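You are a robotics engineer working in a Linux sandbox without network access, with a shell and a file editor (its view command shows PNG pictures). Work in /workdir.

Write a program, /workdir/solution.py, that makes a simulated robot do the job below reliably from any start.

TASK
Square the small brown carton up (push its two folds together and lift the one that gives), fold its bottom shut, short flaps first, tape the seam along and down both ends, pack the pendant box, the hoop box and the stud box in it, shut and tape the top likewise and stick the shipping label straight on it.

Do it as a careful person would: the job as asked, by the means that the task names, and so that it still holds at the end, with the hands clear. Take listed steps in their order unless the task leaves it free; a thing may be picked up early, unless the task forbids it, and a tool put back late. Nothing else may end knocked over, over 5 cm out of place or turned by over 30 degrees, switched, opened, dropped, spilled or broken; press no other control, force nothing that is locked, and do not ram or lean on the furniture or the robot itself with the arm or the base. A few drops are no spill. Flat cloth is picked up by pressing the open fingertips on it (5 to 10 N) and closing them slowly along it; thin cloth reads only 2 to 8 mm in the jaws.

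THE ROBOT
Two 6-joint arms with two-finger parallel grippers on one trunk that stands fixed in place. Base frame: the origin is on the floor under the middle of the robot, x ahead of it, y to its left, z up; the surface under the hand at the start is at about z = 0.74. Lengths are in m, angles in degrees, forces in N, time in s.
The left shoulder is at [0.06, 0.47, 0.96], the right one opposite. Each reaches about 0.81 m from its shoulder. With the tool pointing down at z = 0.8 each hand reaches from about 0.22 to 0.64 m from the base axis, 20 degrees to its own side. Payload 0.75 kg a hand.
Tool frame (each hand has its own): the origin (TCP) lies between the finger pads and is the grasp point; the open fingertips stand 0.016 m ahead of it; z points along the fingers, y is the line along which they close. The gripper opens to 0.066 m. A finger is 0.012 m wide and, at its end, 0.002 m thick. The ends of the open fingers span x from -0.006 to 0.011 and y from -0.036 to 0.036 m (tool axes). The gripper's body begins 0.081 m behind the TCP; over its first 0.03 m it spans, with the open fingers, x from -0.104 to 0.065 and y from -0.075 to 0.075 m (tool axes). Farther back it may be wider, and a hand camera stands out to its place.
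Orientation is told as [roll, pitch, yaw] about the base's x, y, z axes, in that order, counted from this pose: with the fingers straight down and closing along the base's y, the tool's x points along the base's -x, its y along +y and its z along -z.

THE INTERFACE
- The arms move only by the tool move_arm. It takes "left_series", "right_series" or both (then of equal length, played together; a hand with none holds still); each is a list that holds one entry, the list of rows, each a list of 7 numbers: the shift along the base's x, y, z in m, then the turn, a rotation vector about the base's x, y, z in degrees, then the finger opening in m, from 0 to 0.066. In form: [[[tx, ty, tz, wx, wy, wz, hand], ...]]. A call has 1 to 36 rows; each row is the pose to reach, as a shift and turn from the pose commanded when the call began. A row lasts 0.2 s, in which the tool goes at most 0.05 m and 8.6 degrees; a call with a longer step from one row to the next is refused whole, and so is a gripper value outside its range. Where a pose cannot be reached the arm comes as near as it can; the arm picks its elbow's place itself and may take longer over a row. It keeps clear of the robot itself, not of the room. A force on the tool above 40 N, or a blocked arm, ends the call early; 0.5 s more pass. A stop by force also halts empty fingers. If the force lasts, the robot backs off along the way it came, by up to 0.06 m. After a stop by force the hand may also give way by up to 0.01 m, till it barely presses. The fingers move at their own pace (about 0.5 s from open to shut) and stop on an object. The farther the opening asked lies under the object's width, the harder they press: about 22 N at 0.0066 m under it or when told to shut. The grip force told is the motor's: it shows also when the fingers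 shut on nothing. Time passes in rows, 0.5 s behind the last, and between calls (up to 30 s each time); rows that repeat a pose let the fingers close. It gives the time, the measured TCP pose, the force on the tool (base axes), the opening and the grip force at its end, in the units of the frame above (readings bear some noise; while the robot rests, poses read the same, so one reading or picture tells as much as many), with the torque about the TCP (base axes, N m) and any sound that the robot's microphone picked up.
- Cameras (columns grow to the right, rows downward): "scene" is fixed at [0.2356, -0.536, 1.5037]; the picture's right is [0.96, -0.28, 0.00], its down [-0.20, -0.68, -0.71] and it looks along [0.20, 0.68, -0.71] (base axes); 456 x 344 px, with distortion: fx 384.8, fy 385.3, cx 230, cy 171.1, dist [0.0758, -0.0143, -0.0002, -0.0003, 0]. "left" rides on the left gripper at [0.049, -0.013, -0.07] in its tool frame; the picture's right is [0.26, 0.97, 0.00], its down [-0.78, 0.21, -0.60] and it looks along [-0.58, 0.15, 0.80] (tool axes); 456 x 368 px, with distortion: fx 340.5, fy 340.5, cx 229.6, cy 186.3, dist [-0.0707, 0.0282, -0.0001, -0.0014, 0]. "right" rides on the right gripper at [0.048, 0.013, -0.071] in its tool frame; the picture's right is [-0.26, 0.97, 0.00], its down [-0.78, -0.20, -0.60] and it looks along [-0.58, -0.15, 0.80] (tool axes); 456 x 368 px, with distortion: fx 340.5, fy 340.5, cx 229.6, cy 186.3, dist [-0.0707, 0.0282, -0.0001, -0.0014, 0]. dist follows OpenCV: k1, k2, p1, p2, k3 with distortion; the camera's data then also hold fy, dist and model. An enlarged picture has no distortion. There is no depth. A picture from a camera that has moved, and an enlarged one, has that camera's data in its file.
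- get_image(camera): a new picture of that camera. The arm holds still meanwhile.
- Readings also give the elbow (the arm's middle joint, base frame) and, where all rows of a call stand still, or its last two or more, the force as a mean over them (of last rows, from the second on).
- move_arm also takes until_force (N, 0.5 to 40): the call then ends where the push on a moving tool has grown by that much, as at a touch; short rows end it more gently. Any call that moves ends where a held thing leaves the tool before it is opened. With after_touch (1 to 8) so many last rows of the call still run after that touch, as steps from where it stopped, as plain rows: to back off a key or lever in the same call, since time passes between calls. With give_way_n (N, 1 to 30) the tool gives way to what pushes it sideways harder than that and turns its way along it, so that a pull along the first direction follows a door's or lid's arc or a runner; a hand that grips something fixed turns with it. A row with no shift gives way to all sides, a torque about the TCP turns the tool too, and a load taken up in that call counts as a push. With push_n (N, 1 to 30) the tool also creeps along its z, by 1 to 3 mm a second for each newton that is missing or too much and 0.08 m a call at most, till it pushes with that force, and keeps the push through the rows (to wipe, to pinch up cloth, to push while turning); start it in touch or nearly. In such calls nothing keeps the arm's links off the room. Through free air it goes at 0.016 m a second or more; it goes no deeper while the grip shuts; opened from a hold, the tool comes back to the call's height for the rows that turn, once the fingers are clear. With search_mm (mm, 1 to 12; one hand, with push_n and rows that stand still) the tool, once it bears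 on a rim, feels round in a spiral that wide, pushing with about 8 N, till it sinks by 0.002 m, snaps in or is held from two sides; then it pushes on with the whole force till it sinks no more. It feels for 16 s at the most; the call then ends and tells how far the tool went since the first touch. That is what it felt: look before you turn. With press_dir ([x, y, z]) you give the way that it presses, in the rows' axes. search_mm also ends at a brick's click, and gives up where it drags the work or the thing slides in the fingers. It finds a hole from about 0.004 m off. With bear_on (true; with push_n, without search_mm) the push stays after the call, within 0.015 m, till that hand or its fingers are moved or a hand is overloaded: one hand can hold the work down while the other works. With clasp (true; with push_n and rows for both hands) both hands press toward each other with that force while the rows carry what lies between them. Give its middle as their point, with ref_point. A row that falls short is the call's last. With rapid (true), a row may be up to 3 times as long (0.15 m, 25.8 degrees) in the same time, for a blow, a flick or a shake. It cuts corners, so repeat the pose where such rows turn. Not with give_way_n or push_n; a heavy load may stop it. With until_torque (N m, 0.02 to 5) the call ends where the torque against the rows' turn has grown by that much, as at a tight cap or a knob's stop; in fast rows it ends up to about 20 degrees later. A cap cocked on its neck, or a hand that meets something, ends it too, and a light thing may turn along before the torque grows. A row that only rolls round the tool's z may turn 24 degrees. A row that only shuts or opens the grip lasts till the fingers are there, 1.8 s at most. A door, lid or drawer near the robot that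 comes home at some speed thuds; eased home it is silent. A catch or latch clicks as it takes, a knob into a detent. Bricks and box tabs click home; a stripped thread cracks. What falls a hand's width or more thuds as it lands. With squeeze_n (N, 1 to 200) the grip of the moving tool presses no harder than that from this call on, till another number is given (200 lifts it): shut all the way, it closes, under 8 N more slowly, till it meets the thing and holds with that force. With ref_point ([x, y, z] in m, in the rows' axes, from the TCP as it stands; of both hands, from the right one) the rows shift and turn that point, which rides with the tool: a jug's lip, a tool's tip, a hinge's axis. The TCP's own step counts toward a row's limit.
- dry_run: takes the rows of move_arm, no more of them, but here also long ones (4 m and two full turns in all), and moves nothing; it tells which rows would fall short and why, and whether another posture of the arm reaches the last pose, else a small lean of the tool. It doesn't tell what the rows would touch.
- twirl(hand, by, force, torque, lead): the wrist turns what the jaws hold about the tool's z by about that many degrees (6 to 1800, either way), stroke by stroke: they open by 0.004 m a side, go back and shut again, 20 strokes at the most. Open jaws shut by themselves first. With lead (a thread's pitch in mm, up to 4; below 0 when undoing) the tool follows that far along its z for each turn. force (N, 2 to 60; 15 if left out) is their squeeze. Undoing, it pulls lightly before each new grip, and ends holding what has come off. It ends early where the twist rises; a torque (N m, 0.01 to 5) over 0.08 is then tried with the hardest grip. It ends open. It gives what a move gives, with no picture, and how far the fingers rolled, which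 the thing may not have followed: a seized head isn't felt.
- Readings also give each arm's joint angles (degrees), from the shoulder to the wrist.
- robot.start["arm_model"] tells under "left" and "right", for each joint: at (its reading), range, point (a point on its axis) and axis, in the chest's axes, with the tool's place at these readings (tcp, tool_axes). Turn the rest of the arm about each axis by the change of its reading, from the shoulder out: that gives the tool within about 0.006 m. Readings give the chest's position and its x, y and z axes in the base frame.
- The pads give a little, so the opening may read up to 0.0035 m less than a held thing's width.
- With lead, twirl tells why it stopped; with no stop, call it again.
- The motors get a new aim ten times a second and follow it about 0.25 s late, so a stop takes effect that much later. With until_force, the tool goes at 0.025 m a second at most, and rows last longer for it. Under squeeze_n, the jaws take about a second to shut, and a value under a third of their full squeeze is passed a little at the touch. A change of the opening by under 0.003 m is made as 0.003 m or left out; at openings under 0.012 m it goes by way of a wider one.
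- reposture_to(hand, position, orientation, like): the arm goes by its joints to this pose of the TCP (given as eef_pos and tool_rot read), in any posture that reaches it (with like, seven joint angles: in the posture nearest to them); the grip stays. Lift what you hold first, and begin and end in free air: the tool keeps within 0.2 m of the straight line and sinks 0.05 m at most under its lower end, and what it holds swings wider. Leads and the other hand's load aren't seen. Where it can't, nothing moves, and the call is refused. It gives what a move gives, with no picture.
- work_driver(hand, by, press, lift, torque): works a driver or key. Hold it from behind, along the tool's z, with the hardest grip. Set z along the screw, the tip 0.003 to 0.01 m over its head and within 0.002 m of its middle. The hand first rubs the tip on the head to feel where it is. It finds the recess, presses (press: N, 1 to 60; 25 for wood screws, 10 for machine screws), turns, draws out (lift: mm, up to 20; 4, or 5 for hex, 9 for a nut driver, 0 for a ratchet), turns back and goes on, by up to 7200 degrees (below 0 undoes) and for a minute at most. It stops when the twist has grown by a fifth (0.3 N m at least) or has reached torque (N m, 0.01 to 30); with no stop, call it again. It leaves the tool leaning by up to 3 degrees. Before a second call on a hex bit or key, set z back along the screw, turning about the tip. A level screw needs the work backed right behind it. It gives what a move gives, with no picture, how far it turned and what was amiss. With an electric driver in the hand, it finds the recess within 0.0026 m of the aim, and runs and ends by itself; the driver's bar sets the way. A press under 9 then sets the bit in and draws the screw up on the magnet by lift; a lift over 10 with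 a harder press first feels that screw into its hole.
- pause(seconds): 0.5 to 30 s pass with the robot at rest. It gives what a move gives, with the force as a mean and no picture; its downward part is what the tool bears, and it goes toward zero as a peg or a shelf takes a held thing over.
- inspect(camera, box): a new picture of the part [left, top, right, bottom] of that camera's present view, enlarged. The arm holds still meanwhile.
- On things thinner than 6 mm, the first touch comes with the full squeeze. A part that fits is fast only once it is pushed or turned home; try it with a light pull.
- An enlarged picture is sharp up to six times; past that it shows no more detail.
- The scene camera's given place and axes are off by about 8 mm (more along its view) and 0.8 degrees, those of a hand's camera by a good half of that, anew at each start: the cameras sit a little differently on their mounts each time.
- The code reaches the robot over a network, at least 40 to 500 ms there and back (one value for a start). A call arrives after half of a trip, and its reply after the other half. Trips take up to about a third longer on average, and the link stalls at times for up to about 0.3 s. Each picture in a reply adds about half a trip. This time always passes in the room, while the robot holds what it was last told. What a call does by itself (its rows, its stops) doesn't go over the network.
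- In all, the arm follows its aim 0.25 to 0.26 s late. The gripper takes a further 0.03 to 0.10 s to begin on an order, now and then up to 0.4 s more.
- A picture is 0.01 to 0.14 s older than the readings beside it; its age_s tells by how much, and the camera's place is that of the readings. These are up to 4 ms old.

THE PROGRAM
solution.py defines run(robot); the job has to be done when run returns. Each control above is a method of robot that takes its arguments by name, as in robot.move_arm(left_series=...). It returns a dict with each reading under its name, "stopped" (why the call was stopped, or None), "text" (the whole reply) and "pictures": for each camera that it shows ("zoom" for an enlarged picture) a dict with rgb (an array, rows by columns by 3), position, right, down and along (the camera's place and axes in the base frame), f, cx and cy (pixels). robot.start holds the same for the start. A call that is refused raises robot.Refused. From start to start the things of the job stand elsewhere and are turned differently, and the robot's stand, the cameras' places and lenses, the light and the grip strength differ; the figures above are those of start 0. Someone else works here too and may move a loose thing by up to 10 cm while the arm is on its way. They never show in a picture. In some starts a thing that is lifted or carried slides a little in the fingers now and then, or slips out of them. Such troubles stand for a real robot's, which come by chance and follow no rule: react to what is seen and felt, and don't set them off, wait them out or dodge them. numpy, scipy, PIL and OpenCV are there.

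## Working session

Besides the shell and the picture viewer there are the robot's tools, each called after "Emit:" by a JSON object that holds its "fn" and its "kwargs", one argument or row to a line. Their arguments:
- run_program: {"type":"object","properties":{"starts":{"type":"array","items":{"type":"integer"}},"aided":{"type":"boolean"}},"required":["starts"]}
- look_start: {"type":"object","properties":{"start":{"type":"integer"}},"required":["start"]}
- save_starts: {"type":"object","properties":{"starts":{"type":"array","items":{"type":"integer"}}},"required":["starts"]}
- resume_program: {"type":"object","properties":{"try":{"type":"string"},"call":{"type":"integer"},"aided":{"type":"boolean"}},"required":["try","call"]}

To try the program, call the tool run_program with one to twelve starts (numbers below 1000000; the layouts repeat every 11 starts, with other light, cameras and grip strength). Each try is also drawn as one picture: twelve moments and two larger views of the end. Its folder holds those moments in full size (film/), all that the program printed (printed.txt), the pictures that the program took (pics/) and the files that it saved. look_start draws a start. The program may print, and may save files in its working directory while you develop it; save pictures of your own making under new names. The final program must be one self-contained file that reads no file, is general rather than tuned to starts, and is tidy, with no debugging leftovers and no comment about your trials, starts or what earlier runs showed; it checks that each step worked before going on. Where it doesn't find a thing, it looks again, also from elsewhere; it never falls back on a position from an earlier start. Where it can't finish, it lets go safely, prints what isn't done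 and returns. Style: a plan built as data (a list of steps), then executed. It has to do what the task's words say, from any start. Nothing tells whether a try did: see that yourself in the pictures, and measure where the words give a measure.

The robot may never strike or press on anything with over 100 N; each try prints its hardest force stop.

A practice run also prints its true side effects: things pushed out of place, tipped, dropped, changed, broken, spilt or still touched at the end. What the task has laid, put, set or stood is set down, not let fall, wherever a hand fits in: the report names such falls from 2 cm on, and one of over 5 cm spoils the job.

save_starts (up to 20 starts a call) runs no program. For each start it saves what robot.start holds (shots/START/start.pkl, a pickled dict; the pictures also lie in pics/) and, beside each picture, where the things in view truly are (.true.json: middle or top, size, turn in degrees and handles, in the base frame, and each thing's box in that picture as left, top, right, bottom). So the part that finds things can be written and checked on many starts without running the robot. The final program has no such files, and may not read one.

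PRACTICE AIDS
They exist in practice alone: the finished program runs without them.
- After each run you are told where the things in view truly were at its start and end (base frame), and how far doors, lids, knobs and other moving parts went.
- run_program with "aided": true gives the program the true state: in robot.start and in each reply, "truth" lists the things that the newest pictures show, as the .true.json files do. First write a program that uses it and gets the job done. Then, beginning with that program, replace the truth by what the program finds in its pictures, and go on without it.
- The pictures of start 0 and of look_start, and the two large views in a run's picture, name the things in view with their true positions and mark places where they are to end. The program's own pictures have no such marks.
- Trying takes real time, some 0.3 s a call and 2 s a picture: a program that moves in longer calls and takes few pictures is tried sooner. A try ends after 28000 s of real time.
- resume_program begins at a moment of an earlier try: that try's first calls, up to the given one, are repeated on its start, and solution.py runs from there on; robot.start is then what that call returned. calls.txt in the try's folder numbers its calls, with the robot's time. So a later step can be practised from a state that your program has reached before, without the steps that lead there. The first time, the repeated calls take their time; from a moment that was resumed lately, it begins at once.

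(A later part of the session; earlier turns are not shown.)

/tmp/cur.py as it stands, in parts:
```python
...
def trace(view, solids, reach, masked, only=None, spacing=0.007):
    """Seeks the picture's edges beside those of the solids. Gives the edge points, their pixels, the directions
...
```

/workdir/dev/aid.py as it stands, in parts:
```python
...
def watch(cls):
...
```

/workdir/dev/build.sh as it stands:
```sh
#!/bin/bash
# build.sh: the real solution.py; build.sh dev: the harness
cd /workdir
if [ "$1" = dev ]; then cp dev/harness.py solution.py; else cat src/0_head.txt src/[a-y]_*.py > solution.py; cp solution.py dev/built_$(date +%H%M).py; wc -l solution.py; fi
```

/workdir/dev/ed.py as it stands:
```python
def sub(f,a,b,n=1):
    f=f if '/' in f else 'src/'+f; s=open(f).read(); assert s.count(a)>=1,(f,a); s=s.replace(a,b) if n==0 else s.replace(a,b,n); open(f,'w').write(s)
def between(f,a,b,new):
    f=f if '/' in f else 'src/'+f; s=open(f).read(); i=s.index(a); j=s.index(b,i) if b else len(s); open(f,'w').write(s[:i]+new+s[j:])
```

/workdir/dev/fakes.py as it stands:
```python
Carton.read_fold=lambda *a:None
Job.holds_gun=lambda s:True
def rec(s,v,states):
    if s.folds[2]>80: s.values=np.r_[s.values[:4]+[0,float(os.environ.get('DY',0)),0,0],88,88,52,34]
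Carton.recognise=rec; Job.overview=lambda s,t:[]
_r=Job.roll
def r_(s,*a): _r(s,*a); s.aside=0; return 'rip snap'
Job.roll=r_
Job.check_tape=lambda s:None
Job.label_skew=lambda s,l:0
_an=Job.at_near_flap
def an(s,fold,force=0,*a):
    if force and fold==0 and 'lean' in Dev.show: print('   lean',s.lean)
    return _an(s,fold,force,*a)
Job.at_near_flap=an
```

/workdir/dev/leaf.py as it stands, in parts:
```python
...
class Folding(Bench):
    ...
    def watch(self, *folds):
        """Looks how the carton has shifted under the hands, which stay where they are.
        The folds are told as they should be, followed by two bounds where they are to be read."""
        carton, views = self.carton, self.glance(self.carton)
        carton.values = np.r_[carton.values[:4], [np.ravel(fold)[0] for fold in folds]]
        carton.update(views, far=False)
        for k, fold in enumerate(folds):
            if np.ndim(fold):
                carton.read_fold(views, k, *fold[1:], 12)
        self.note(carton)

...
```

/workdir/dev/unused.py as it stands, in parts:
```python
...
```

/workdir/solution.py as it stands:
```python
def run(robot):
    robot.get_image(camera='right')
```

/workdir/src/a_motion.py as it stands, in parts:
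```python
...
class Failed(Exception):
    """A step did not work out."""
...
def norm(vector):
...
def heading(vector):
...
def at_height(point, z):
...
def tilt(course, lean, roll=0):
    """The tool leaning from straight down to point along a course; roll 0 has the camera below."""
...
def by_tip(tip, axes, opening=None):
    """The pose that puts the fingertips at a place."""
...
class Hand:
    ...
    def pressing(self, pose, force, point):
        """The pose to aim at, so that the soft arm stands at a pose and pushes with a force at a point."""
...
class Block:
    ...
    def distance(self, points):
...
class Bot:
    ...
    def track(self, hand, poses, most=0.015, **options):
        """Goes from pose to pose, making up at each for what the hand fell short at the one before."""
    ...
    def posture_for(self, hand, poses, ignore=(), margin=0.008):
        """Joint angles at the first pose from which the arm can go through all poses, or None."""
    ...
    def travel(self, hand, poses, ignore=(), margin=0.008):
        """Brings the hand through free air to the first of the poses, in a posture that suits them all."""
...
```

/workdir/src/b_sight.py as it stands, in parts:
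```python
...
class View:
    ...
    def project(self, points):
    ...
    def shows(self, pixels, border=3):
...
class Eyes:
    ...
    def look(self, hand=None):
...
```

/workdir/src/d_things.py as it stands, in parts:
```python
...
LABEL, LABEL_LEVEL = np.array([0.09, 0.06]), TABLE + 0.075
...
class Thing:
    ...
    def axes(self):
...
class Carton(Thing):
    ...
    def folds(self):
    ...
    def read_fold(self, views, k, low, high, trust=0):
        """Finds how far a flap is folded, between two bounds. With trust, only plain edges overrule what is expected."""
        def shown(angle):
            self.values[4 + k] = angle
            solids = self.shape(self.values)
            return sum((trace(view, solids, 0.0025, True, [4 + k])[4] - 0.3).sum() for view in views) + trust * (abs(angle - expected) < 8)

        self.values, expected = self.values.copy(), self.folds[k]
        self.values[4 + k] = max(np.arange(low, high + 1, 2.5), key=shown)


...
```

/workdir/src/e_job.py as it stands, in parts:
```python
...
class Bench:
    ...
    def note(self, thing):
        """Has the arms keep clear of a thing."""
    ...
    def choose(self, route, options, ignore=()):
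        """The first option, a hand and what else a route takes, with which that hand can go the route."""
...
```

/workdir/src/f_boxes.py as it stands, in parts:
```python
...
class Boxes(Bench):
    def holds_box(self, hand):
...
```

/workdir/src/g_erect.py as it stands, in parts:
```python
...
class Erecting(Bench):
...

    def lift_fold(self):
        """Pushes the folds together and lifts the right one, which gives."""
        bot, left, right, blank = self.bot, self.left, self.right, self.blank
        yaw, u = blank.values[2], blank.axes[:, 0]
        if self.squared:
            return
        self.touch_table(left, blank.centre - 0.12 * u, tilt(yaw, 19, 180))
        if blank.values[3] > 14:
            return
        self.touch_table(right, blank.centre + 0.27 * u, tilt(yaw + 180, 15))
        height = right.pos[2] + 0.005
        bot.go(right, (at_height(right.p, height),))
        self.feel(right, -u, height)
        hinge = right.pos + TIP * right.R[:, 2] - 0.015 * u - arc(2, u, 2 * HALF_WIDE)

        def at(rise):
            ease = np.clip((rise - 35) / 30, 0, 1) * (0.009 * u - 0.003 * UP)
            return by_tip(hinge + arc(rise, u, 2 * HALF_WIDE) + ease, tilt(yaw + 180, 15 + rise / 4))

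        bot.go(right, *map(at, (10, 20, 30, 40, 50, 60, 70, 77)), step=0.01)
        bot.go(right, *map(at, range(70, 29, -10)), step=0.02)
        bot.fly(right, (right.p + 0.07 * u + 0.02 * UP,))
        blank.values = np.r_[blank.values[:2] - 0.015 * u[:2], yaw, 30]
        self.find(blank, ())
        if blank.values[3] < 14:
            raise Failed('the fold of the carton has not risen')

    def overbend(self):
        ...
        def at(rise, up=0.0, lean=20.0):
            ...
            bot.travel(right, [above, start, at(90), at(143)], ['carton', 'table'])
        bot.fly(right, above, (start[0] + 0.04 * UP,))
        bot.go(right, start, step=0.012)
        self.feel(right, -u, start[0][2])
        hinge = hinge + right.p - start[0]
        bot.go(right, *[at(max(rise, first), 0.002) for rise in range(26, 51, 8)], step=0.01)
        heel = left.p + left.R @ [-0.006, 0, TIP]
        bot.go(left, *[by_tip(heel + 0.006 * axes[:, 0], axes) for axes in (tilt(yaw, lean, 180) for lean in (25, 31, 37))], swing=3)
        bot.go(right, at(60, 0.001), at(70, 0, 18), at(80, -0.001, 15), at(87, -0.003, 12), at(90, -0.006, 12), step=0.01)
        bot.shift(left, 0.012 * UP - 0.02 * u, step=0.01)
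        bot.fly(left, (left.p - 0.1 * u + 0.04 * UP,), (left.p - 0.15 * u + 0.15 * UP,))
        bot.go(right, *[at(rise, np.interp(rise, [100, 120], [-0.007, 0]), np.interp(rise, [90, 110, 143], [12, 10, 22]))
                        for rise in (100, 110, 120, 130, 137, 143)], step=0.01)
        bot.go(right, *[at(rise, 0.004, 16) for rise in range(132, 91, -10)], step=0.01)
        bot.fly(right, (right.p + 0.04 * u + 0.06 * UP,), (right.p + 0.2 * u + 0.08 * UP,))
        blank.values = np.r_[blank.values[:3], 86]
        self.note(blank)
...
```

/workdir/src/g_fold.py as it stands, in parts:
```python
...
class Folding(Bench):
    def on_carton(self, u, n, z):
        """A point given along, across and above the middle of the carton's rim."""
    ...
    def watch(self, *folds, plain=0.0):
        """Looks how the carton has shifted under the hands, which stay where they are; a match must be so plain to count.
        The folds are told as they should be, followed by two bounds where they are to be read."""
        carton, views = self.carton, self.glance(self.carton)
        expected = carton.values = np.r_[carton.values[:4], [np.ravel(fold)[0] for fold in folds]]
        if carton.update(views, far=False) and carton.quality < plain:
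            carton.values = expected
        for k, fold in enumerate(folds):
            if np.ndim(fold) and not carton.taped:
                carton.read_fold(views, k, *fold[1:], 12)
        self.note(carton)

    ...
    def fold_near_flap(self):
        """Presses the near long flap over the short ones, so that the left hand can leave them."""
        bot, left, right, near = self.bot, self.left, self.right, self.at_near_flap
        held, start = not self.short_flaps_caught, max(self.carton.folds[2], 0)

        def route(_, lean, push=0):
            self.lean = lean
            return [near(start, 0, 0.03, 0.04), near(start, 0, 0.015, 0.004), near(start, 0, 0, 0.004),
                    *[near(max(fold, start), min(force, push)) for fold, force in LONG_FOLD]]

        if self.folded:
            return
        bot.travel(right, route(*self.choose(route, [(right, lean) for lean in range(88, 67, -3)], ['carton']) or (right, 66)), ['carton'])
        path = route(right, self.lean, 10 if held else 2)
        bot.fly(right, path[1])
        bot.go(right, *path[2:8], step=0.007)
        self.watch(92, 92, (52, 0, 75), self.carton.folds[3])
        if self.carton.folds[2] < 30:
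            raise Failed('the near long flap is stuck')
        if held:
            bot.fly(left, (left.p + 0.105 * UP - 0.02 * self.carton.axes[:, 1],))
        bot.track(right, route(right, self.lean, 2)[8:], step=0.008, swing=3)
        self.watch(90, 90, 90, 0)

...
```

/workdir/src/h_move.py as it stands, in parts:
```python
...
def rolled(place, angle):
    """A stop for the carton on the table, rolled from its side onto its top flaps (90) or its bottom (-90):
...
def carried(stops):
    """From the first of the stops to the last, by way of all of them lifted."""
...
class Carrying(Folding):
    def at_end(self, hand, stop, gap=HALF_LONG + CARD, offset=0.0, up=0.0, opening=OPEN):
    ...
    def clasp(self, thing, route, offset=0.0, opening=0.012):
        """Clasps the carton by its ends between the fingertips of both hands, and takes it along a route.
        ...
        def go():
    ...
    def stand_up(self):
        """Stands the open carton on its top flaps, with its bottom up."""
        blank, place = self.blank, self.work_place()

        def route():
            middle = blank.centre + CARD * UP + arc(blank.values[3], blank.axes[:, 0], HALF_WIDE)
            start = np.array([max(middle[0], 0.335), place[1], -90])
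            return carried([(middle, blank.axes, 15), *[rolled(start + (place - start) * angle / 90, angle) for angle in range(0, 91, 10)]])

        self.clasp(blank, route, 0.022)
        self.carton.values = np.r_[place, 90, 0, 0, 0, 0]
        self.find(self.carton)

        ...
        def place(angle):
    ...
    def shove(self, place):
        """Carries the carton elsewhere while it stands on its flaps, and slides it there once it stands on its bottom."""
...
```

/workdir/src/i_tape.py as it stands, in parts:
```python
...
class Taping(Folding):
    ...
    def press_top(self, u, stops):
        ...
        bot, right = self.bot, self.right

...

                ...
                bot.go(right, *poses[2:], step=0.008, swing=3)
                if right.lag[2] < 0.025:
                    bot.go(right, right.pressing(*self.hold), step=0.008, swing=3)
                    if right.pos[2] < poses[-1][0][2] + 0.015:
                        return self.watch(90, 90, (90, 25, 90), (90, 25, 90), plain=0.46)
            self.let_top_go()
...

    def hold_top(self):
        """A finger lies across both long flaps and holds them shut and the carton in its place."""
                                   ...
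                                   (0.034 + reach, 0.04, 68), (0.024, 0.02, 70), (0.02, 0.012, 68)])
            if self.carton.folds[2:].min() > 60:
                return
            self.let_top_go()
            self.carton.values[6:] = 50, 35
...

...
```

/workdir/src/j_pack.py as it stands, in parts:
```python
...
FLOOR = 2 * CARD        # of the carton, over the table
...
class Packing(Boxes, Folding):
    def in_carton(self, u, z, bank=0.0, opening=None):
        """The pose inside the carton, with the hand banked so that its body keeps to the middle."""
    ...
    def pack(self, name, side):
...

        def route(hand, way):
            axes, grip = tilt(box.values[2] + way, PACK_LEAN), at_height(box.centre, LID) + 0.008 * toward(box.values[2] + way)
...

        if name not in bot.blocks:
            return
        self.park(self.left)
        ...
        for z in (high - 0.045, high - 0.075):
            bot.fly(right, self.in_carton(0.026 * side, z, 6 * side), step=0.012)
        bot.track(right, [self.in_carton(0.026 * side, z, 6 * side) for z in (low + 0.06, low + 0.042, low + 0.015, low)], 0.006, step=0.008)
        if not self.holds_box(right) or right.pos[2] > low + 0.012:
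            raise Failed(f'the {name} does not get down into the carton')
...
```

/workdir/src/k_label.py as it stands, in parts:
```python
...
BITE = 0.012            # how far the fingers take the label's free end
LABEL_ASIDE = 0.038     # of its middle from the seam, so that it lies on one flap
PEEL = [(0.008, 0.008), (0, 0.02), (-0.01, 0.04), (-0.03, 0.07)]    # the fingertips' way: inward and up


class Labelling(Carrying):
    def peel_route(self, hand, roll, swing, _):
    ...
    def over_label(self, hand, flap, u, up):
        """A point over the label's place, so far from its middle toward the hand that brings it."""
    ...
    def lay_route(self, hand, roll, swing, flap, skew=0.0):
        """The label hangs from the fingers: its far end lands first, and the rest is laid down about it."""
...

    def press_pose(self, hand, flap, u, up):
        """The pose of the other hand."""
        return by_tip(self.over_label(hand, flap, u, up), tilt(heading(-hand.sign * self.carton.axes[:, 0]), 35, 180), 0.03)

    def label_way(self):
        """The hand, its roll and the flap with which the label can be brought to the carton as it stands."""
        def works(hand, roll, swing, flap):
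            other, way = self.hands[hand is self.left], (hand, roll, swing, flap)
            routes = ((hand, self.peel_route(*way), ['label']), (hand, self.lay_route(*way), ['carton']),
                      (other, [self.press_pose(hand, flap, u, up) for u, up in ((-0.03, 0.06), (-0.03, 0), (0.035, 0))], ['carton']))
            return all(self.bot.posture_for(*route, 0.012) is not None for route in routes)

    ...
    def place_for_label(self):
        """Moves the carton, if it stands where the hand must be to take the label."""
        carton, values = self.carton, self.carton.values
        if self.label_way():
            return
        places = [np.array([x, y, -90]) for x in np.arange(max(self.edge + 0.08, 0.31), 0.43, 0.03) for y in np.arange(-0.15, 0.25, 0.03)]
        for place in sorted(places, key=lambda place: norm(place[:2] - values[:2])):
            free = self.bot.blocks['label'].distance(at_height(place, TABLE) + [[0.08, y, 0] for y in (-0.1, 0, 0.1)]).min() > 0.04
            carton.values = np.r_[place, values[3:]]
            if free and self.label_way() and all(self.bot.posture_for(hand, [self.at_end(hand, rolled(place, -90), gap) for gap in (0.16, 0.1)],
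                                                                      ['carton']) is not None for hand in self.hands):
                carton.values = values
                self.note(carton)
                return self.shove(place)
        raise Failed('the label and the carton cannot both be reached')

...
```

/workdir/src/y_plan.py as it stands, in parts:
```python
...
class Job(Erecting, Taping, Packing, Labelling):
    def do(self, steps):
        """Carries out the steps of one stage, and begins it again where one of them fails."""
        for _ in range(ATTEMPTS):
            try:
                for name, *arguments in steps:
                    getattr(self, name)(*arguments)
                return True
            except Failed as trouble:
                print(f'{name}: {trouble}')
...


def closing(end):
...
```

```bash
cd /workdir && python3 - <<'EOF'
exec(open('dev/ed.py').read())
sub('i_tape.py','if right.lag[2] < 0.025:','if right.lag[2] < 0.038:')
sub('i_tape.py','return self.watch(90, 90, (90, 25, 90), (90, 25, 90), plain=0.46)','return self.watch(90, 90, 90, 90, plain=0.46)')
sub('g_fold.py','if np.ndim(fold) and not carton.taped:','if np.ndim(fold):')
sub('i_tape.py','''            if self.carton.folds[2:].min() > 60:
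                return
''','''            if self.unevenness() < 0.38:
                return
''')
sub('i_tape.py','''    def hold_top(self):''','''    def unevenness(self):
        """Of the lightness beyond the right fingertip: where the far flap is up, the dark gap between the short ones shows."""
        view = self.eyes.look(self.right)
        points = np.array([self.on_carton(u, 0.042, 1.5 * CARD) for u in np.linspace(-0.06, 0.03, 16)])
        return np.ptp(view.at(view.tones, view.project(points))[:, 0])

    def hold_top(self):''')
EOF
cat >> dev/fakes.py <<'EOF'
Job.unevenness=lambda s:0
EOF
cat >> dev/aid.py <<'EOF'
if 'FAKE' not in globals():
    _un=Job.unevenness
    def un(s): r=_un(s); print('   uneven %.2f'%r); return r
    Job.unevenness=un
EOF
for s in 1021 1022 1010; do echo "--- $s"; awk '/== 22 /,/== 28 /' runs/134_start$s/log.txt | cut -c1-150 | grep -v "^   # \|^  f.* carton" | head -50; done
```

```text
--- 1021
== 22 ('turn_over',) done: call 667 t 937 rss 242
== 23 ('place_for_packing',) done: call 691 t 964 rss 242
  f56 pendan r q0.61 [ 0.274 -0.502] [89] err [0, -1, 3] 1s
  f57 pendan r q0.89 [ 0.276 -0.501] [86] err [1, 0, 0] 0s
== 24 ('pack', 'pendant box', 1) done: call 731 t 1020 rss 242
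  c [ 0.369 -0.027  0.787] yaw -91 phi 90 bB:90 fB:90 lB:90 rB:90
    | pend [76 23 24] y5 t0 a0
== 25 ('place_for_packing',) done: call 733 t 1021 rss 242
  f59 hoop b r q0.57 [ 0.274 -0.665] [91] err [1, -2, 0] 1s
  f60 hoop b r q0.90 [ 0.274 -0.663] [92] err [1, 0, 1] 0s
== 26 ('pack', 'hoop box', -1) done: call 768 t 1071 rss 242
  c [ 0.37  -0.021  0.787] yaw -91 phi 90 bB:90 fB:90 lB:90 rB:90
    | pend [63 24 24] y5 t0 a0 | hoop [-78  19  24] y-0 t0 a0
== 27 ('place_for_packing',) done: call 770 t 1072 rss 242
  f62 stud b sr q0.04 NOT FOUND [ 0.316 -0.382] [89] err [-187, -5, -1] 2s
  f63 stud b sr q0.61 [ 0.504 -0.378] [89] err [1, 0, -2] 2s
  f64 stud b sr q0.88 [ 0.505 -0.378] [90] err [1, -1, 0] 0s
  f65 stud b sr q0.89 [ 0.45  -0.378] [86] err [1, -1, 0] 0s
== 28 ('pack', 'stud box', 0) done: call 821 t 1141 rss 242
--- 1022
== 22 ('turn_over',) done: call 649 t 1115 rss 173
== 23 ('place_for_packing',) done: call 674 t 1152 rss 165
  f53 pendan r q0.75 [ 0.402 -0.378] [91] err [6, 1, 0] 1s
  f54 pendan r q0.88 [ 0.4  -0.38] [92] err [3, -1, 1] 0s
  f55 pendan r q0.90 [ 0.343 -0.376] [84] err [3, 1, 0] 0s
== 24 ('pack', 'pendant box', 1) done: call 719 t 1227 rss 167
  c [ 0.369 -0.032  0.787] yaw -91 phi 90 bB:90 fB:90 lB:90 rB:90
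    | pend [79 23 24] y6 t0 a0
== 25 ('place_for_packing',) done: call 721 t 1228 rss 167
  f57 hoop b r q0.00 NOT FOUND [ 0.313 -0.599] [90] err [88, 64, 0] 1s
  f58 hoop b r q0.69 [ 0.229 -0.665] [90] err [4, -2, 0] 1s
  f59 hoop b r q0.87 [ 0.229 -0.665] [90] err [5, -2, 0] 0s
  f60 hoop b r q0.91 [ 0.303 -0.605] [85] err [5, 0, 0] 0s
== 26 ('pack', 'hoop box', -1) done: call 776 t 1320 rss 173
  c [ 0.37  -0.025  0.787] yaw -91 phi 90 bB:90 fB:90 rB:90
    | pend [62 25 24] y5 t0 a0 | hoop [-79  16  24] y0 t0 a0
== 27 ('place_for_packing',) done: call 778 t 1322 rss 173
  f62 stud b r q0.71 [ 0.25  -0.497] [93] err [3, 2, 1] 1s
  f63 stud b r q0.88 [ 0.251 -0.5  ] [93] err [4, 0, 1] 0s
== 28 ('pack', 'stud box', 0) done: call 806 t 1369 rss 173
--- 1010
== 22 ('turn_over',) done: call 573 t 972 rss 223
== 23 ('place_for_packing',) done: call 597 t 1007 rss 225
  f54 pendan r q0.76 [ 0.281 -0.502] [84] err [2, 2, 0] 1s
  f55 pendan r q0.90 [ 0.281 -0.501] [84] err [2, 3, 0] 0s
== 24 ('pack', 'pendant box', 1) done: call 637 t 1073 rss 195
  c [ 0.367 -0.032  0.787] yaw -90 phi 90 bB:90 fB:90 lB:90 rB:90
    | pend [81 19 24] y3 t0 a0
== 25 ('place_for_packing',) done: call 639 t 1075 rss 195
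  f57 hoop b r q0.68 [ 0.275 -0.664] [87] err [2, 3, -2] 1s
  f58 hoop b r q0.89 [ 0.276 -0.663] [89] err [3, 4, 0] 0s
== 26 ('pack', 'hoop box', -1) done: call 673 t 1134 rss 195
  c [ 0.369 -0.024  0.788] yaw -90 phi 90 fB:90 lB:90 rB:90
    | pend [65 22 24] y2 t0 a0 | hoop [-75  21  24] y1 t0 a0
== 27 ('place_for_packing',) done: call 675 t 1136 rss 195
  f60 stud b sr q0.65 [ 0.469 -0.384] [104] err [3, 2, 0] 1s
  f61 stud b sr q0.87 [ 0.468 -0.382] [104] err [1, 3, 0] 0s
== 28 ('pack', 'stud box', 0) done: call 702 t 1183 rss 223
```

```bash
cd /workdir && cat src/0_head.txt; awk 'length>132 {print FILENAME":"FNR": "length": "$0}' src/*.py | cut -c1-220; python3 dev/unused.py
```

```text
"""Sets a flat carton up, tapes its bottom, packs three boxes in it, tapes its top and labels it.

The hand cameras first look at the table from many sides, which tells the errors of the joints and the cameras.
Things are found by fitting their edges to the pictures. PLAN, at the end, lists the steps of the job.
"""
src/d_things.py:141: 140:             self.values = fit(self.facing(views, self.centre), lambda values: self.shape(values)[:1], self.values, self.spread, self.masked)
src/d_things.py:185: 135:             return [self.best(views, np.r_[self.values[:3], rise], 0.2, np.arange(-36, 37, 6.0), 0.008, 1) for rise in range(4, 95, 8)]
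src/d_things.py:231: 136:         fits = [self.best(views, np.r_[self.values[:4], folds], self.stray, np.arange(-9, 10, 3.0), self.stray / 8) for folds in states]
src/d_things.py:243: 139:             return sum((trace(view, solids, 0.0025, True, [4 + k])[4] - 0.3).sum() for view in views) + trust * (abs(angle - expected) < 8)
src/e_job.py:47: 146:                     self.bot.fly(hand, (hand.p + back + 0.02 * UP,), (at_height(hand.p + back, max(hand.p[2] + 0.06, TABLE + 0.23)),), step=0.012)
src/g_erect.py:121: 133:         bot.go(left, *[by_tip(heel + 0.006 * axes[:, 0], axes) for axes in (tilt(yaw, lean, 180) for lean in (25, 31, 37))], swing=3)
src/g_fold.py:81: 137:             return by_tip(self.on_carton(0.067 * (sin(fold) - 1), across, 0.067 * cos(fold) + up + 0.002), frame(0.2 * n - UP, -n), OPEN)
src/g_fold.py:117: 139:         bot.travel(right, route(*self.choose(route, [(right, lean) for lean in range(88, 67, -3)], ['carton']) or (right, 66)), ['carton'])
src/h_move.py:67: 140:             return carried([(middle, blank.axes, 15), *[rolled(start + (place - start) * angle / 90, angle) for angle in range(0, 91, 10)]])
src/h_move.py:80: 137:         self.clasp(carton, lambda: carried([rolled(carton.values, 90), *[rolled(place(angle), angle) for angle in range(90, -91, -10)]]))
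src/i_tape.py:75: 138:         guesses = [np.multiply(spread, [shift, 0, shift, 0, swing, 0]) for shift in (-1.4, 0, 1.4) for swing in np.linspace(-1.5, 1.5, 5)]
src/i_tape.py:123: 150:             return [flank(self.on_carton(u, n - back, z), self.carton.values[2] + 90 + swing, lean, 0) for n, z, lean in (*stops, (0.018, 0.006, 66))]
src/i_tape.py:126: 137:             bent = [(right, swing) for swing in range(10, 41, 2) if any(q[2] > 36 for q in right.postures(*route(right, swing)[-1][:2]))]
src/i_tape.py:162: 145:         aways = [(right.pos + 0.06 * UP - 0.06 * self.carton.axes[:, 1], tilt(heading(axes[:, 2]) + swing, 56, 180)) for swing in (0, 6, 12, 18)]
src/i_tape.py:271: 139:         points = np.array([[self.on_carton(u, n, 1.5 * CARD) for u in np.linspace(-0.094, 0.094, 25)] for n in (-0.05, -0.01, 0.01, 0.05)])
src/j_pack.py:34: 134:                     (at_height(beside, LID + 0.06), facing), (at_height(beside, high),), self.in_carton(0.026 * side, high, 6 * side),
src/j_pack.py:52: 141:         bot.track(right, [self.in_carton(0.026 * side, z, 6 * side) for z in (low + 0.06, low + 0.042, low + 0.015, low)], 0.006, step=0.008)
src/k_label.py:23: 147:         return [by_tip(self.over_label(hand, flap, -LABEL[0] / 2, up) + arc(rise, back, LABEL[0] - BITE), tilt(heading(-back) + swing, lean, roll))
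src/k_label.py:24: 135:                 for up, rise, lean in ((0.04, 35, 62), (0.01, 35, 62), (0, 35, 62), (0, 26, 63), (0, 18, 65), (0, 10, 67), (0, 3, 68))]
src/k_label.py:35: 133:                       (other, [self.press_pose(hand, flap, u, up) for u, up in ((-0.03, 0.06), (-0.03, 0), (0.035, 0))], ['carton']))
src/k_label.py:39: 146:         ways = [(hand, roll, swing, flap) for swing in (0, 12, -12) for hand in (self.right, self.left) for roll in (90, -90) for flap in (-1, 1)]
src/k_label.py:47: 138:         places = [np.array([x, y, -90]) for x in np.arange(max(self.edge + 0.08, 0.31), 0.43, 0.03) for y in np.arange(-0.15, 0.25, 0.03)]
src/k_label.py:51: 144:             if free and self.label_way() and all(self.bot.posture_for(hand, [self.at_end(hand, rolled(place, -90), gap) for gap in (0.16, 0.1)],
src/k_label.py:101: 133:             bot.go(other, other.pressing(self.press_pose(hand, flap, u, 0), -12 * UP, self.over_label(hand, flap, u, 0)), step=0.005)
src/y_plan.py:20: 150:     return [(f'fold the {end} shut', [('place_for_folding',), ('fold_short_flaps',), ('hold_short_flaps',), ('fold_near_flap',), ('fold_far_flap',)]),
src/y_plan.py:21: 133:             (f'tape the {end}', [('place_for_taping',), ('take_gun',), ('raise_gun',), ('hold_top',), ('start_tape',), ('run_tape',),
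once: ['run']
longest line 35
```

```bash
cd /workdir && cat > dev/wrap.py <<'EOF'
"""wraps lines over 130 at the shallowest comma or 'for' inside brackets; keeps the AST"""
import ast,glob,re
LIM=130
for f in sorted(glob.glob('/workdir/src/[a-y]_*.py')):
    src=open(f).read(); out=[]; stack=[]
    for line in src.split('\n'):
        cands=[]; q=None
        code=line.split('  # ')[0] if not line.lstrip().startswith('#') else ''
        doc=line.lstrip().startswith('"""') or line.rstrip().endswith('"""')
        for i,c in enumerate('' if doc else code):
            if q: q=None if c==q else q; continue
            if c in '\'"': q=c
            elif c in '([{': stack.append(i+1)
            elif c in ')]}': stack and stack.pop()
            elif c==' ' and stack and (code[i-1]==',' or code[i+1:].startswith(('for ','if '))): cands.append((len(stack),i,stack[-1],code[i-1]!=','))
        if len(line)>LIM:
            ok=[c for c in cands if c[1]<=LIM and c[2]+len(line)-c[1]-1<=LIM and c[1]>60]
            if ok:
                d,i,ind,_=min(ok,key=lambda c:(c[0],-c[3],abs(c[1]-100))); out+=[line[:i],' '*ind+line[i+1:]]; print(*out[-2:],sep='\n'); continue
            print('LEFT',f,line)
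        out.append(line)
    new='\n'.join(out); assert ast.dump(ast.parse(new))==ast.dump(ast.parse(src)); open(f,'w').write(new)
EOF
cp -r src /tmp/src_bak; python3 dev/wrap.py
```

```text
            self.values = fit(self.facing(views, self.centre), lambda values: self.shape(values)[:1],
                              self.values, self.spread, self.masked)
        return [self.best(views, np.r_[self.values[:3], rise], 0.12, np.arange(-12, 13, 4.0), 0.006, 1)
                for rise in range(4, 95, 8)]
            return [self.best(views, np.r_[self.values[:3], rise], 0.2, np.arange(-36, 37, 6.0), 0.008, 1)
                    for rise in range(4, 95, 8)]
        fits = [self.best(views, np.r_[self.values[:4], folds], self.stray, np.arange(-9, 10, 3.0), self.stray / 8)
                for folds in states]
            return sum((trace(view, solids, 0.0025, True, [4 + k])[4] - 0.3).sum()
                       for view in views) + trust * (abs(angle - expected) < 8)
                    self.bot.fly(hand, (hand.p + back + 0.02 * UP,),
                                 (at_height(hand.p + back, max(hand.p[2] + 0.06, TABLE + 0.23)),), step=0.012)
        bot.go(left, *[by_tip(heel + 0.006 * axes[:, 0], axes) for axes in (tilt(yaw, lean, 180) for lean in (25, 31, 37))],
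               swing=3)
            return by_tip(self.on_carton(0.067 * (sin(fold) - 1), across, 0.067 * cos(fold) + up + 0.002),
                          frame(0.2 * n - UP, -n), OPEN)
        bot.travel(right, route(*self.choose(route, [(right, lean) for lean in range(88, 67, -3)], ['carton']) or (right, 66)),
                   ['carton'])
            return carried([(middle, blank.axes, 15), *[rolled(start + (place - start) * angle / 90, angle)
                                                        for angle in range(0, 91, 10)]])
        self.clasp(carton, lambda: carried([rolled(carton.values, 90),
                                            *[rolled(place(angle), angle) for angle in range(90, -91, -10)]]))
        guesses = [np.multiply(spread, [shift, 0, shift, 0, swing, 0]) for shift in (-1.4, 0, 1.4)
                   for swing in np.linspace(-1.5, 1.5, 5)]
            return [flank(self.on_carton(u, n - back, z), self.carton.values[2] + 90 + swing, lean, 0)
                    for n, z, lean in (*stops, (0.018, 0.006, 66))]
            bent = [(right, swing) for swing in range(10, 41, 2)
                    if any(q[2] > 36 for q in right.postures(*route(right, swing)[-1][:2]))]
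        aways = [(right.pos + 0.06 * UP - 0.06 * self.carton.axes[:, 1], tilt(heading(axes[:, 2]) + swing, 56, 180))
                 for swing in (0, 6, 12, 18)]
        points = np.array([[self.on_carton(u, n, 1.5 * CARD) for u in np.linspace(-0.094, 0.094, 25)]
                           for n in (-0.05, -0.01, 0.01, 0.05)])
                    (at_height(beside, LID + 0.06), facing), (at_height(beside, high),),
                    self.in_carton(0.026 * side, high, 6 * side),
        bot.track(right, [self.in_carton(0.026 * side, z, 6 * side) for z in (low + 0.06, low + 0.042, low + 0.015, low)],
                  0.006, step=0.008)
        return [by_tip(self.over_label(hand, flap, -LABEL[0] / 2, up) + arc(rise, back, LABEL[0] - BITE),
                       tilt(heading(-back) + swing, lean, roll))
                for up, rise, lean in ((0.04, 35, 62), (0.01, 35, 62), (0, 35, 62), (0, 26, 63),
                                       (0, 18, 65), (0, 10, 67), (0, 3, 68))]
                      (other, [self.press_pose(hand, flap, u, up) for u, up in ((-0.03, 0.06), (-0.03, 0), (0.035, 0))],
                       ['carton']))
        ways = [(hand, roll, swing, flap) for swing in (0, 12, -12) for hand in (self.right, self.left)
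                for roll in (90, -90) for flap in (-1, 1)]
        places = [np.array([x, y, -90]) for x in np.arange(max(self.edge + 0.08, 0.31), 0.43, 0.03)
                  for y in np.arange(-0.15, 0.25, 0.03)]
            free = self.bot.blocks['label'].distance(at_height(place, TABLE) + [[0.08, y, 0]
                                                                                for y in (-0.1, 0, 0.1)]).min() > 0.04
            if free and self.label_way() and all(self.bot.posture_for(hand, [self.at_end(hand, rolled(place, -90), gap)
                                                                             for gap in (0.16, 0.1)],
            bot.go(other, other.pressing(self.press_pose(hand, flap, u, 0), -12 * UP, self.over_label(hand, flap, u, 0)),
                   step=0.005)
    return [(f'fold the {end} shut', [('place_for_folding',), ('fold_short_flaps',), ('hold_short_flaps',),
                                      ('fold_near_flap',), ('fold_far_flap',)]),
            (f'tape the {end}', [('place_for_taping',), ('take_gun',), ('raise_gun',), ('hold_top',),
                                 ('start_tape',), ('run_tape',),
```

```bash
cd /workdir && python3 - <<'EOF'
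exec(open('dev/ed.py').read())
between('d_things.py','            return sum((trace(view, solids, 0.0025, True, [4 + k])','\n        self.values, expected','''            edges = sum((trace(view, solids, 0.0025, True, [4 + k])[4] - 0.3).sum() for view in views)
            return edges + trust * (abs(angle - expected) < 8)
''')
between('g_erect.py','        bot.go(left, *[by_tip(heel','        bot.go(right, at(60','''        leaning = [tilt(yaw, lean, 180) for lean in (25, 31, 37)]
        bot.go(left, *[by_tip(heel + 0.006 * axes[:, 0], axes) for axes in leaning], swing=3)
''')
between('g_fold.py','        bot.travel(right, route(*self.choose(route, [(right, lean)','        path = route(right','''        option = self.choose(route, [(right, lean) for lean in range(88, 67, -3)], ['carton']) or (right, 66)
        bot.travel(right, route(*option), ['carton'])
''')
between('h_move.py','            return carried([(middle, blank.axes, 15)','\n        self.clasp(blank','''            rolling = [rolled(start + (place - start) * angle / 90, angle) for angle in range(0, 91, 10)]
            return carried([(middle, blank.axes, 15), *rolling])
''')
between('k_label.py','        for place in sorted(places','        raise Failed(\'the label and','''        for place in sorted(places, key=lambda place: norm(place[:2] - values[:2])):
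            carton.values = np.r_[place, values[3:]]
            if free(place) and self.label_way() and all(reaches(hand, place) for hand in self.hands):
                carton.values = values
                self.note(carton)
                return self.shove(place)
''')
sub('k_label.py','''        carton, values = self.carton, self.carton.values
        if self.label_way():''','''        def free(place):
            far_wall = at_height(place, TABLE) + [[0.08, y, 0] for y in (-0.1, 0, 0.1)]
            return self.bot.blocks['label'].distance(far_wall).min() > 0.04

        def reaches(hand, place):
            poses = [self.at_end(hand, rolled(place, -90), gap) for gap in (0.16, 0.1)]
            return self.bot.posture_for(hand, poses, ['carton']) is not None

        carton, values = self.carton, self.carton.values
        if self.label_way():''')
between('k_label.py','        return [by_tip(self.over_label(hand, flap, -LABEL[0] / 2','\n    def press_pose','''        return [by_tip(self.over_label(hand, flap, -LABEL[0] / 2, up) + arc(rise, back, LABEL[0] - BITE),
                       tilt(heading(-back) + swing, lean, roll)) for up, rise, lean in LAY]
''')
sub('k_label.py','''    # the fingertips' way: inward and up
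''','''    # the fingertips' way: inward and up
# As it is laid: the height of its far end, the angle at which it rises to the fingers, and their lean.
LAY = [(0.04, 35, 62), (0.01, 35, 62), (0, 35, 62), (0, 26, 63), (0, 18, 65), (0, 10, 67), (0, 3, 68)]
''')
between('k_label.py','            routes = ((hand, self.peel_route','            return all(','''            pressing = [self.press_pose(hand, flap, u, up) for u, up in ((-0.03, 0.06), (-0.03, 0), (0.035, 0))]
            routes = ((hand, self.peel_route(*way), ['label']), (hand, self.lay_route(*way), ['carton']),
                      (other, pressing, ['carton']))
''')
between('k_label.py','            bot.go(other, other.pressing(','\n        def lift','''            pose = other.pressing(self.press_pose(hand, flap, u, 0), -12 * UP, self.over_label(hand, flap, u, 0))
            bot.go(other, pose, step=0.005)
''')
between('j_pack.py','                    (at_height(beside, LID + 0.06), facing)','\n        if name not in','''                    (at_height(beside, LID + 0.06), facing), (at_height(beside, high),), inside(high), inside(LID + FLOOR)]
''')
sub('j_pack.py','''        def route(hand, way):''','''        def inside(z):
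            return self.in_carton(0.026 * side, z, 6 * side)

        def route(hand, way):''')
sub('j_pack.py','bot.fly(right, self.in_carton(0.026 * side, z, 6 * side), step=0.012)','bot.fly(right, inside(z), step=0.012)')
between('j_pack.py','        bot.track(right, [self.in_carton(0.026 * side, z','        if not self.holds_box(right) or','''        bot.track(right, [inside(low + up) for up in (0.06, 0.042, 0.015, 0)], 0.006, step=0.008)
''')
between('y_plan.py','    return [(f\'fold the {end} shut\'','\n\nATTEMPTS','''    folding = 'place_for_folding', 'fold_short_flaps', 'hold_short_flaps', 'fold_near_flap', 'fold_far_flap'
    taping = 'place_for_taping', 'take_gun', 'raise_gun', 'hold_top', 'start_tape', 'run_tape', 'end_tape', 'lay_gun', 'check_tape'
    return [(f'fold the {end} shut', [(name,) for name in folding]),
            (f'tape the {end}', [(name,) for name in taping]),
            ('put the tape gun back', [('restore_gun',)])]
''')
sub('y_plan.py','except Failed as trouble:','except (Failed, ValueError) as trouble:')
EOF
sed -n 1,45p src/y_plan.py; sed -n 22,62p src/j_pack.py; awk 'length>131 {print FILENAME":"FNR": "length}' src/*.py; echo UNTIL=99 > dev/x.py; for k in 0 3 7 10; do python3 dev/fake.py $k 2>&1 | cut -c1-200 > /tmp/fk$k.txt & done; wait; grep -h "END\|STOP\|rror\|calls" /tmp/fk{0,3,7,10}.txt
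```

```text
# ---------------------------------------------------------------- the plan

class Job(Erecting, Taping, Packing, Labelling):
    def do(self, steps):
        """Carries out the steps of one stage, and begins it again where one of them fails."""
        for _ in range(ATTEMPTS):
            try:
                for name, *arguments in steps:
                    getattr(self, name)(*arguments)
                return True
            except (Failed, ValueError) as trouble:
                print(f'{name}: {trouble}')
                self.let_go()
        return False


def closing(end):
    folding = 'place_for_folding', 'fold_short_flaps', 'hold_short_flaps', 'fold_near_flap', 'fold_far_flap'
    taping = 'place_for_taping', 'take_gun', 'raise_gun', 'hold_top', 'start_tape', 'run_tape', 'end_tape', 'lay_gun', 'check_tape'
    return [(f'fold the {end} shut', [(name,) for name in folding]),
            (f'tape the {end}', [(name,) for name in taping]),
            ('put the tape gun back', [('restore_gun',)])]


ATTEMPTS = 4
PLAN = [
    ('find the things', [('survey',)]),
    ('set the boxes aside', [('clear_boxes',)]),
    ('square the carton up', [('see_blank',), ('slide_blank',), ('lift_fold',), ('overbend',)]),
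    ('stand the carton bottom up', [('stand_up',)]),
    *closing('bottom'),
    ('turn the carton over', [('turn_over',)]),
    ('pack the pendant box', [('place_for_packing',), ('pack', 'pendant box', 1)]),
    ('pack the hoop box', [('place_for_packing',), ('pack', 'hoop box', -1)]),
    ('pack the stud box', [('place_for_packing',), ('pack', 'stud box', 0)]),
    *closing('top'),
    ('take the label', [('place_for_label',), ('take_label',)]),
    ('stick the label on', [('lay_label',), ('stick_label',)]),
]


def run(robot):
    job = Job(robot)
        bot.go(right, self.in_carton(0, low, 0, OPEN), step=0.002)
        bot.track(right, [self.in_carton(0.01 * side, low, side)] * 2, 0.005, step=0.003)
        bot.go(right, self.in_carton(0, low, 0, 0.05), step=0.005)

    def pack(self, name, side):
        """Sets a box into the carton: at its right end (1), its left end (-1) or between them (0)."""
        bot, right, box, high = self.bot, self.right, self.boxes[name], self.carton.level + FLAP + 0.062

        def inside(z):
            return self.in_carton(0.026 * side, z, 6 * side)

        def route(hand, way):
            axes, grip = tilt(box.values[2] + way, PACK_LEAN), at_height(box.centre, LID) + 0.008 * toward(box.values[2] + way)
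            beside, facing, _ = self.in_carton(0.2, LID + 0.02)
            return [(grip + 0.095 * UP + 0.07 * axes[:, 0], axes, OPEN), (grip, axes), (at_height(grip, LID + 0.06), axes),
                    (at_height(beside, LID + 0.06), facing), (at_height(beside, high),), inside(high), inside(LID + FLOOR)]

        if name not in bot.blocks:
            return
        self.park(self.left)
        self.find(self.carton)
        _, poses = self.approach_box(box, route, [(right, 0), (right, 180)], [*self.boxes, 'carton'])
        self.take_box(right, poses[1])
        low = right.pos[2] + FLOOR + 0.002
        if not self.holds_box(right):
            bot.grip(right, OPEN)
            raise Failed(f'the {name} is not in the hand')
        bot.fly(right, poses[2])
        right.taken = poses[:3], right.q
        bot.fly(right, *poses[3:6])
        for z in (high - 0.045, high - 0.075):
            bot.fly(right, inside(z), step=0.012)
        bot.track(right, [inside(low + up) for up in (0.06, 0.042, 0.015, 0)], 0.006, step=0.008)
        if not self.holds_box(right) or right.pos[2] > low + 0.012:
            raise Failed(f'the {name} does not get down into the carton')
        bot.grip(right, OPEN if side else 0.062)
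        right.taken = None
        del bot.blocks[name]
        if side:
            self.push_box(side)
        bot.fly(right, self.in_carton(0, low + 0.04), step=0.008)
END t 0
   calls 619 rows 1753 pics 112 96s
END t 0
   calls 637 rows 1792 pics 112 98s
END t 0
   calls 652 rows 1794 pics 115 98s
END t 0
   calls 658 rows 1831 pics 119 107s
```

```bash
cd /workdir && python3 - <<'EOF'
exec(open('dev/ed.py').read())
between('y_plan.py','def closing(end):','PLAN = [','''ATTEMPTS = 4
FOLDING = [('place_for_folding',), ('fold_short_flaps',), ('hold_short_flaps',), ('fold_near_flap',), ('fold_far_flap',)]
TAPING = [('place_for_taping',), ('take_gun',), ('raise_gun',), ('hold_top',), ('start_tape',), ('run_tape',), ('end_tape',),
          ('lay_gun',), ('check_tape',)]
''')
sub('y_plan.py',"    *closing('bottom'),\n","""    ('fold the bottom shut', FOLDING),
    ('tape the bottom', TAPING),
    ('put the tape gun back', [('restore_gun',)]),
""")
sub('y_plan.py',"    *closing('top'),\n","""    ('fold the top shut', FOLDING),
    ('tape the top', TAPING),
    ('put the tape gun back', [('restore_gun',)]),
""")
EOF
python3 dev/fake.py 4 | tail -2; dev/build.sh; python3 -m pyflakes solution.py 2>/dev/null; python3 -c "import solution"; cp solution.py dev/solution_137.py
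```

```text
END t 0
   calls 676 rows 1834 pics 123 44s
2317 solution.py
```

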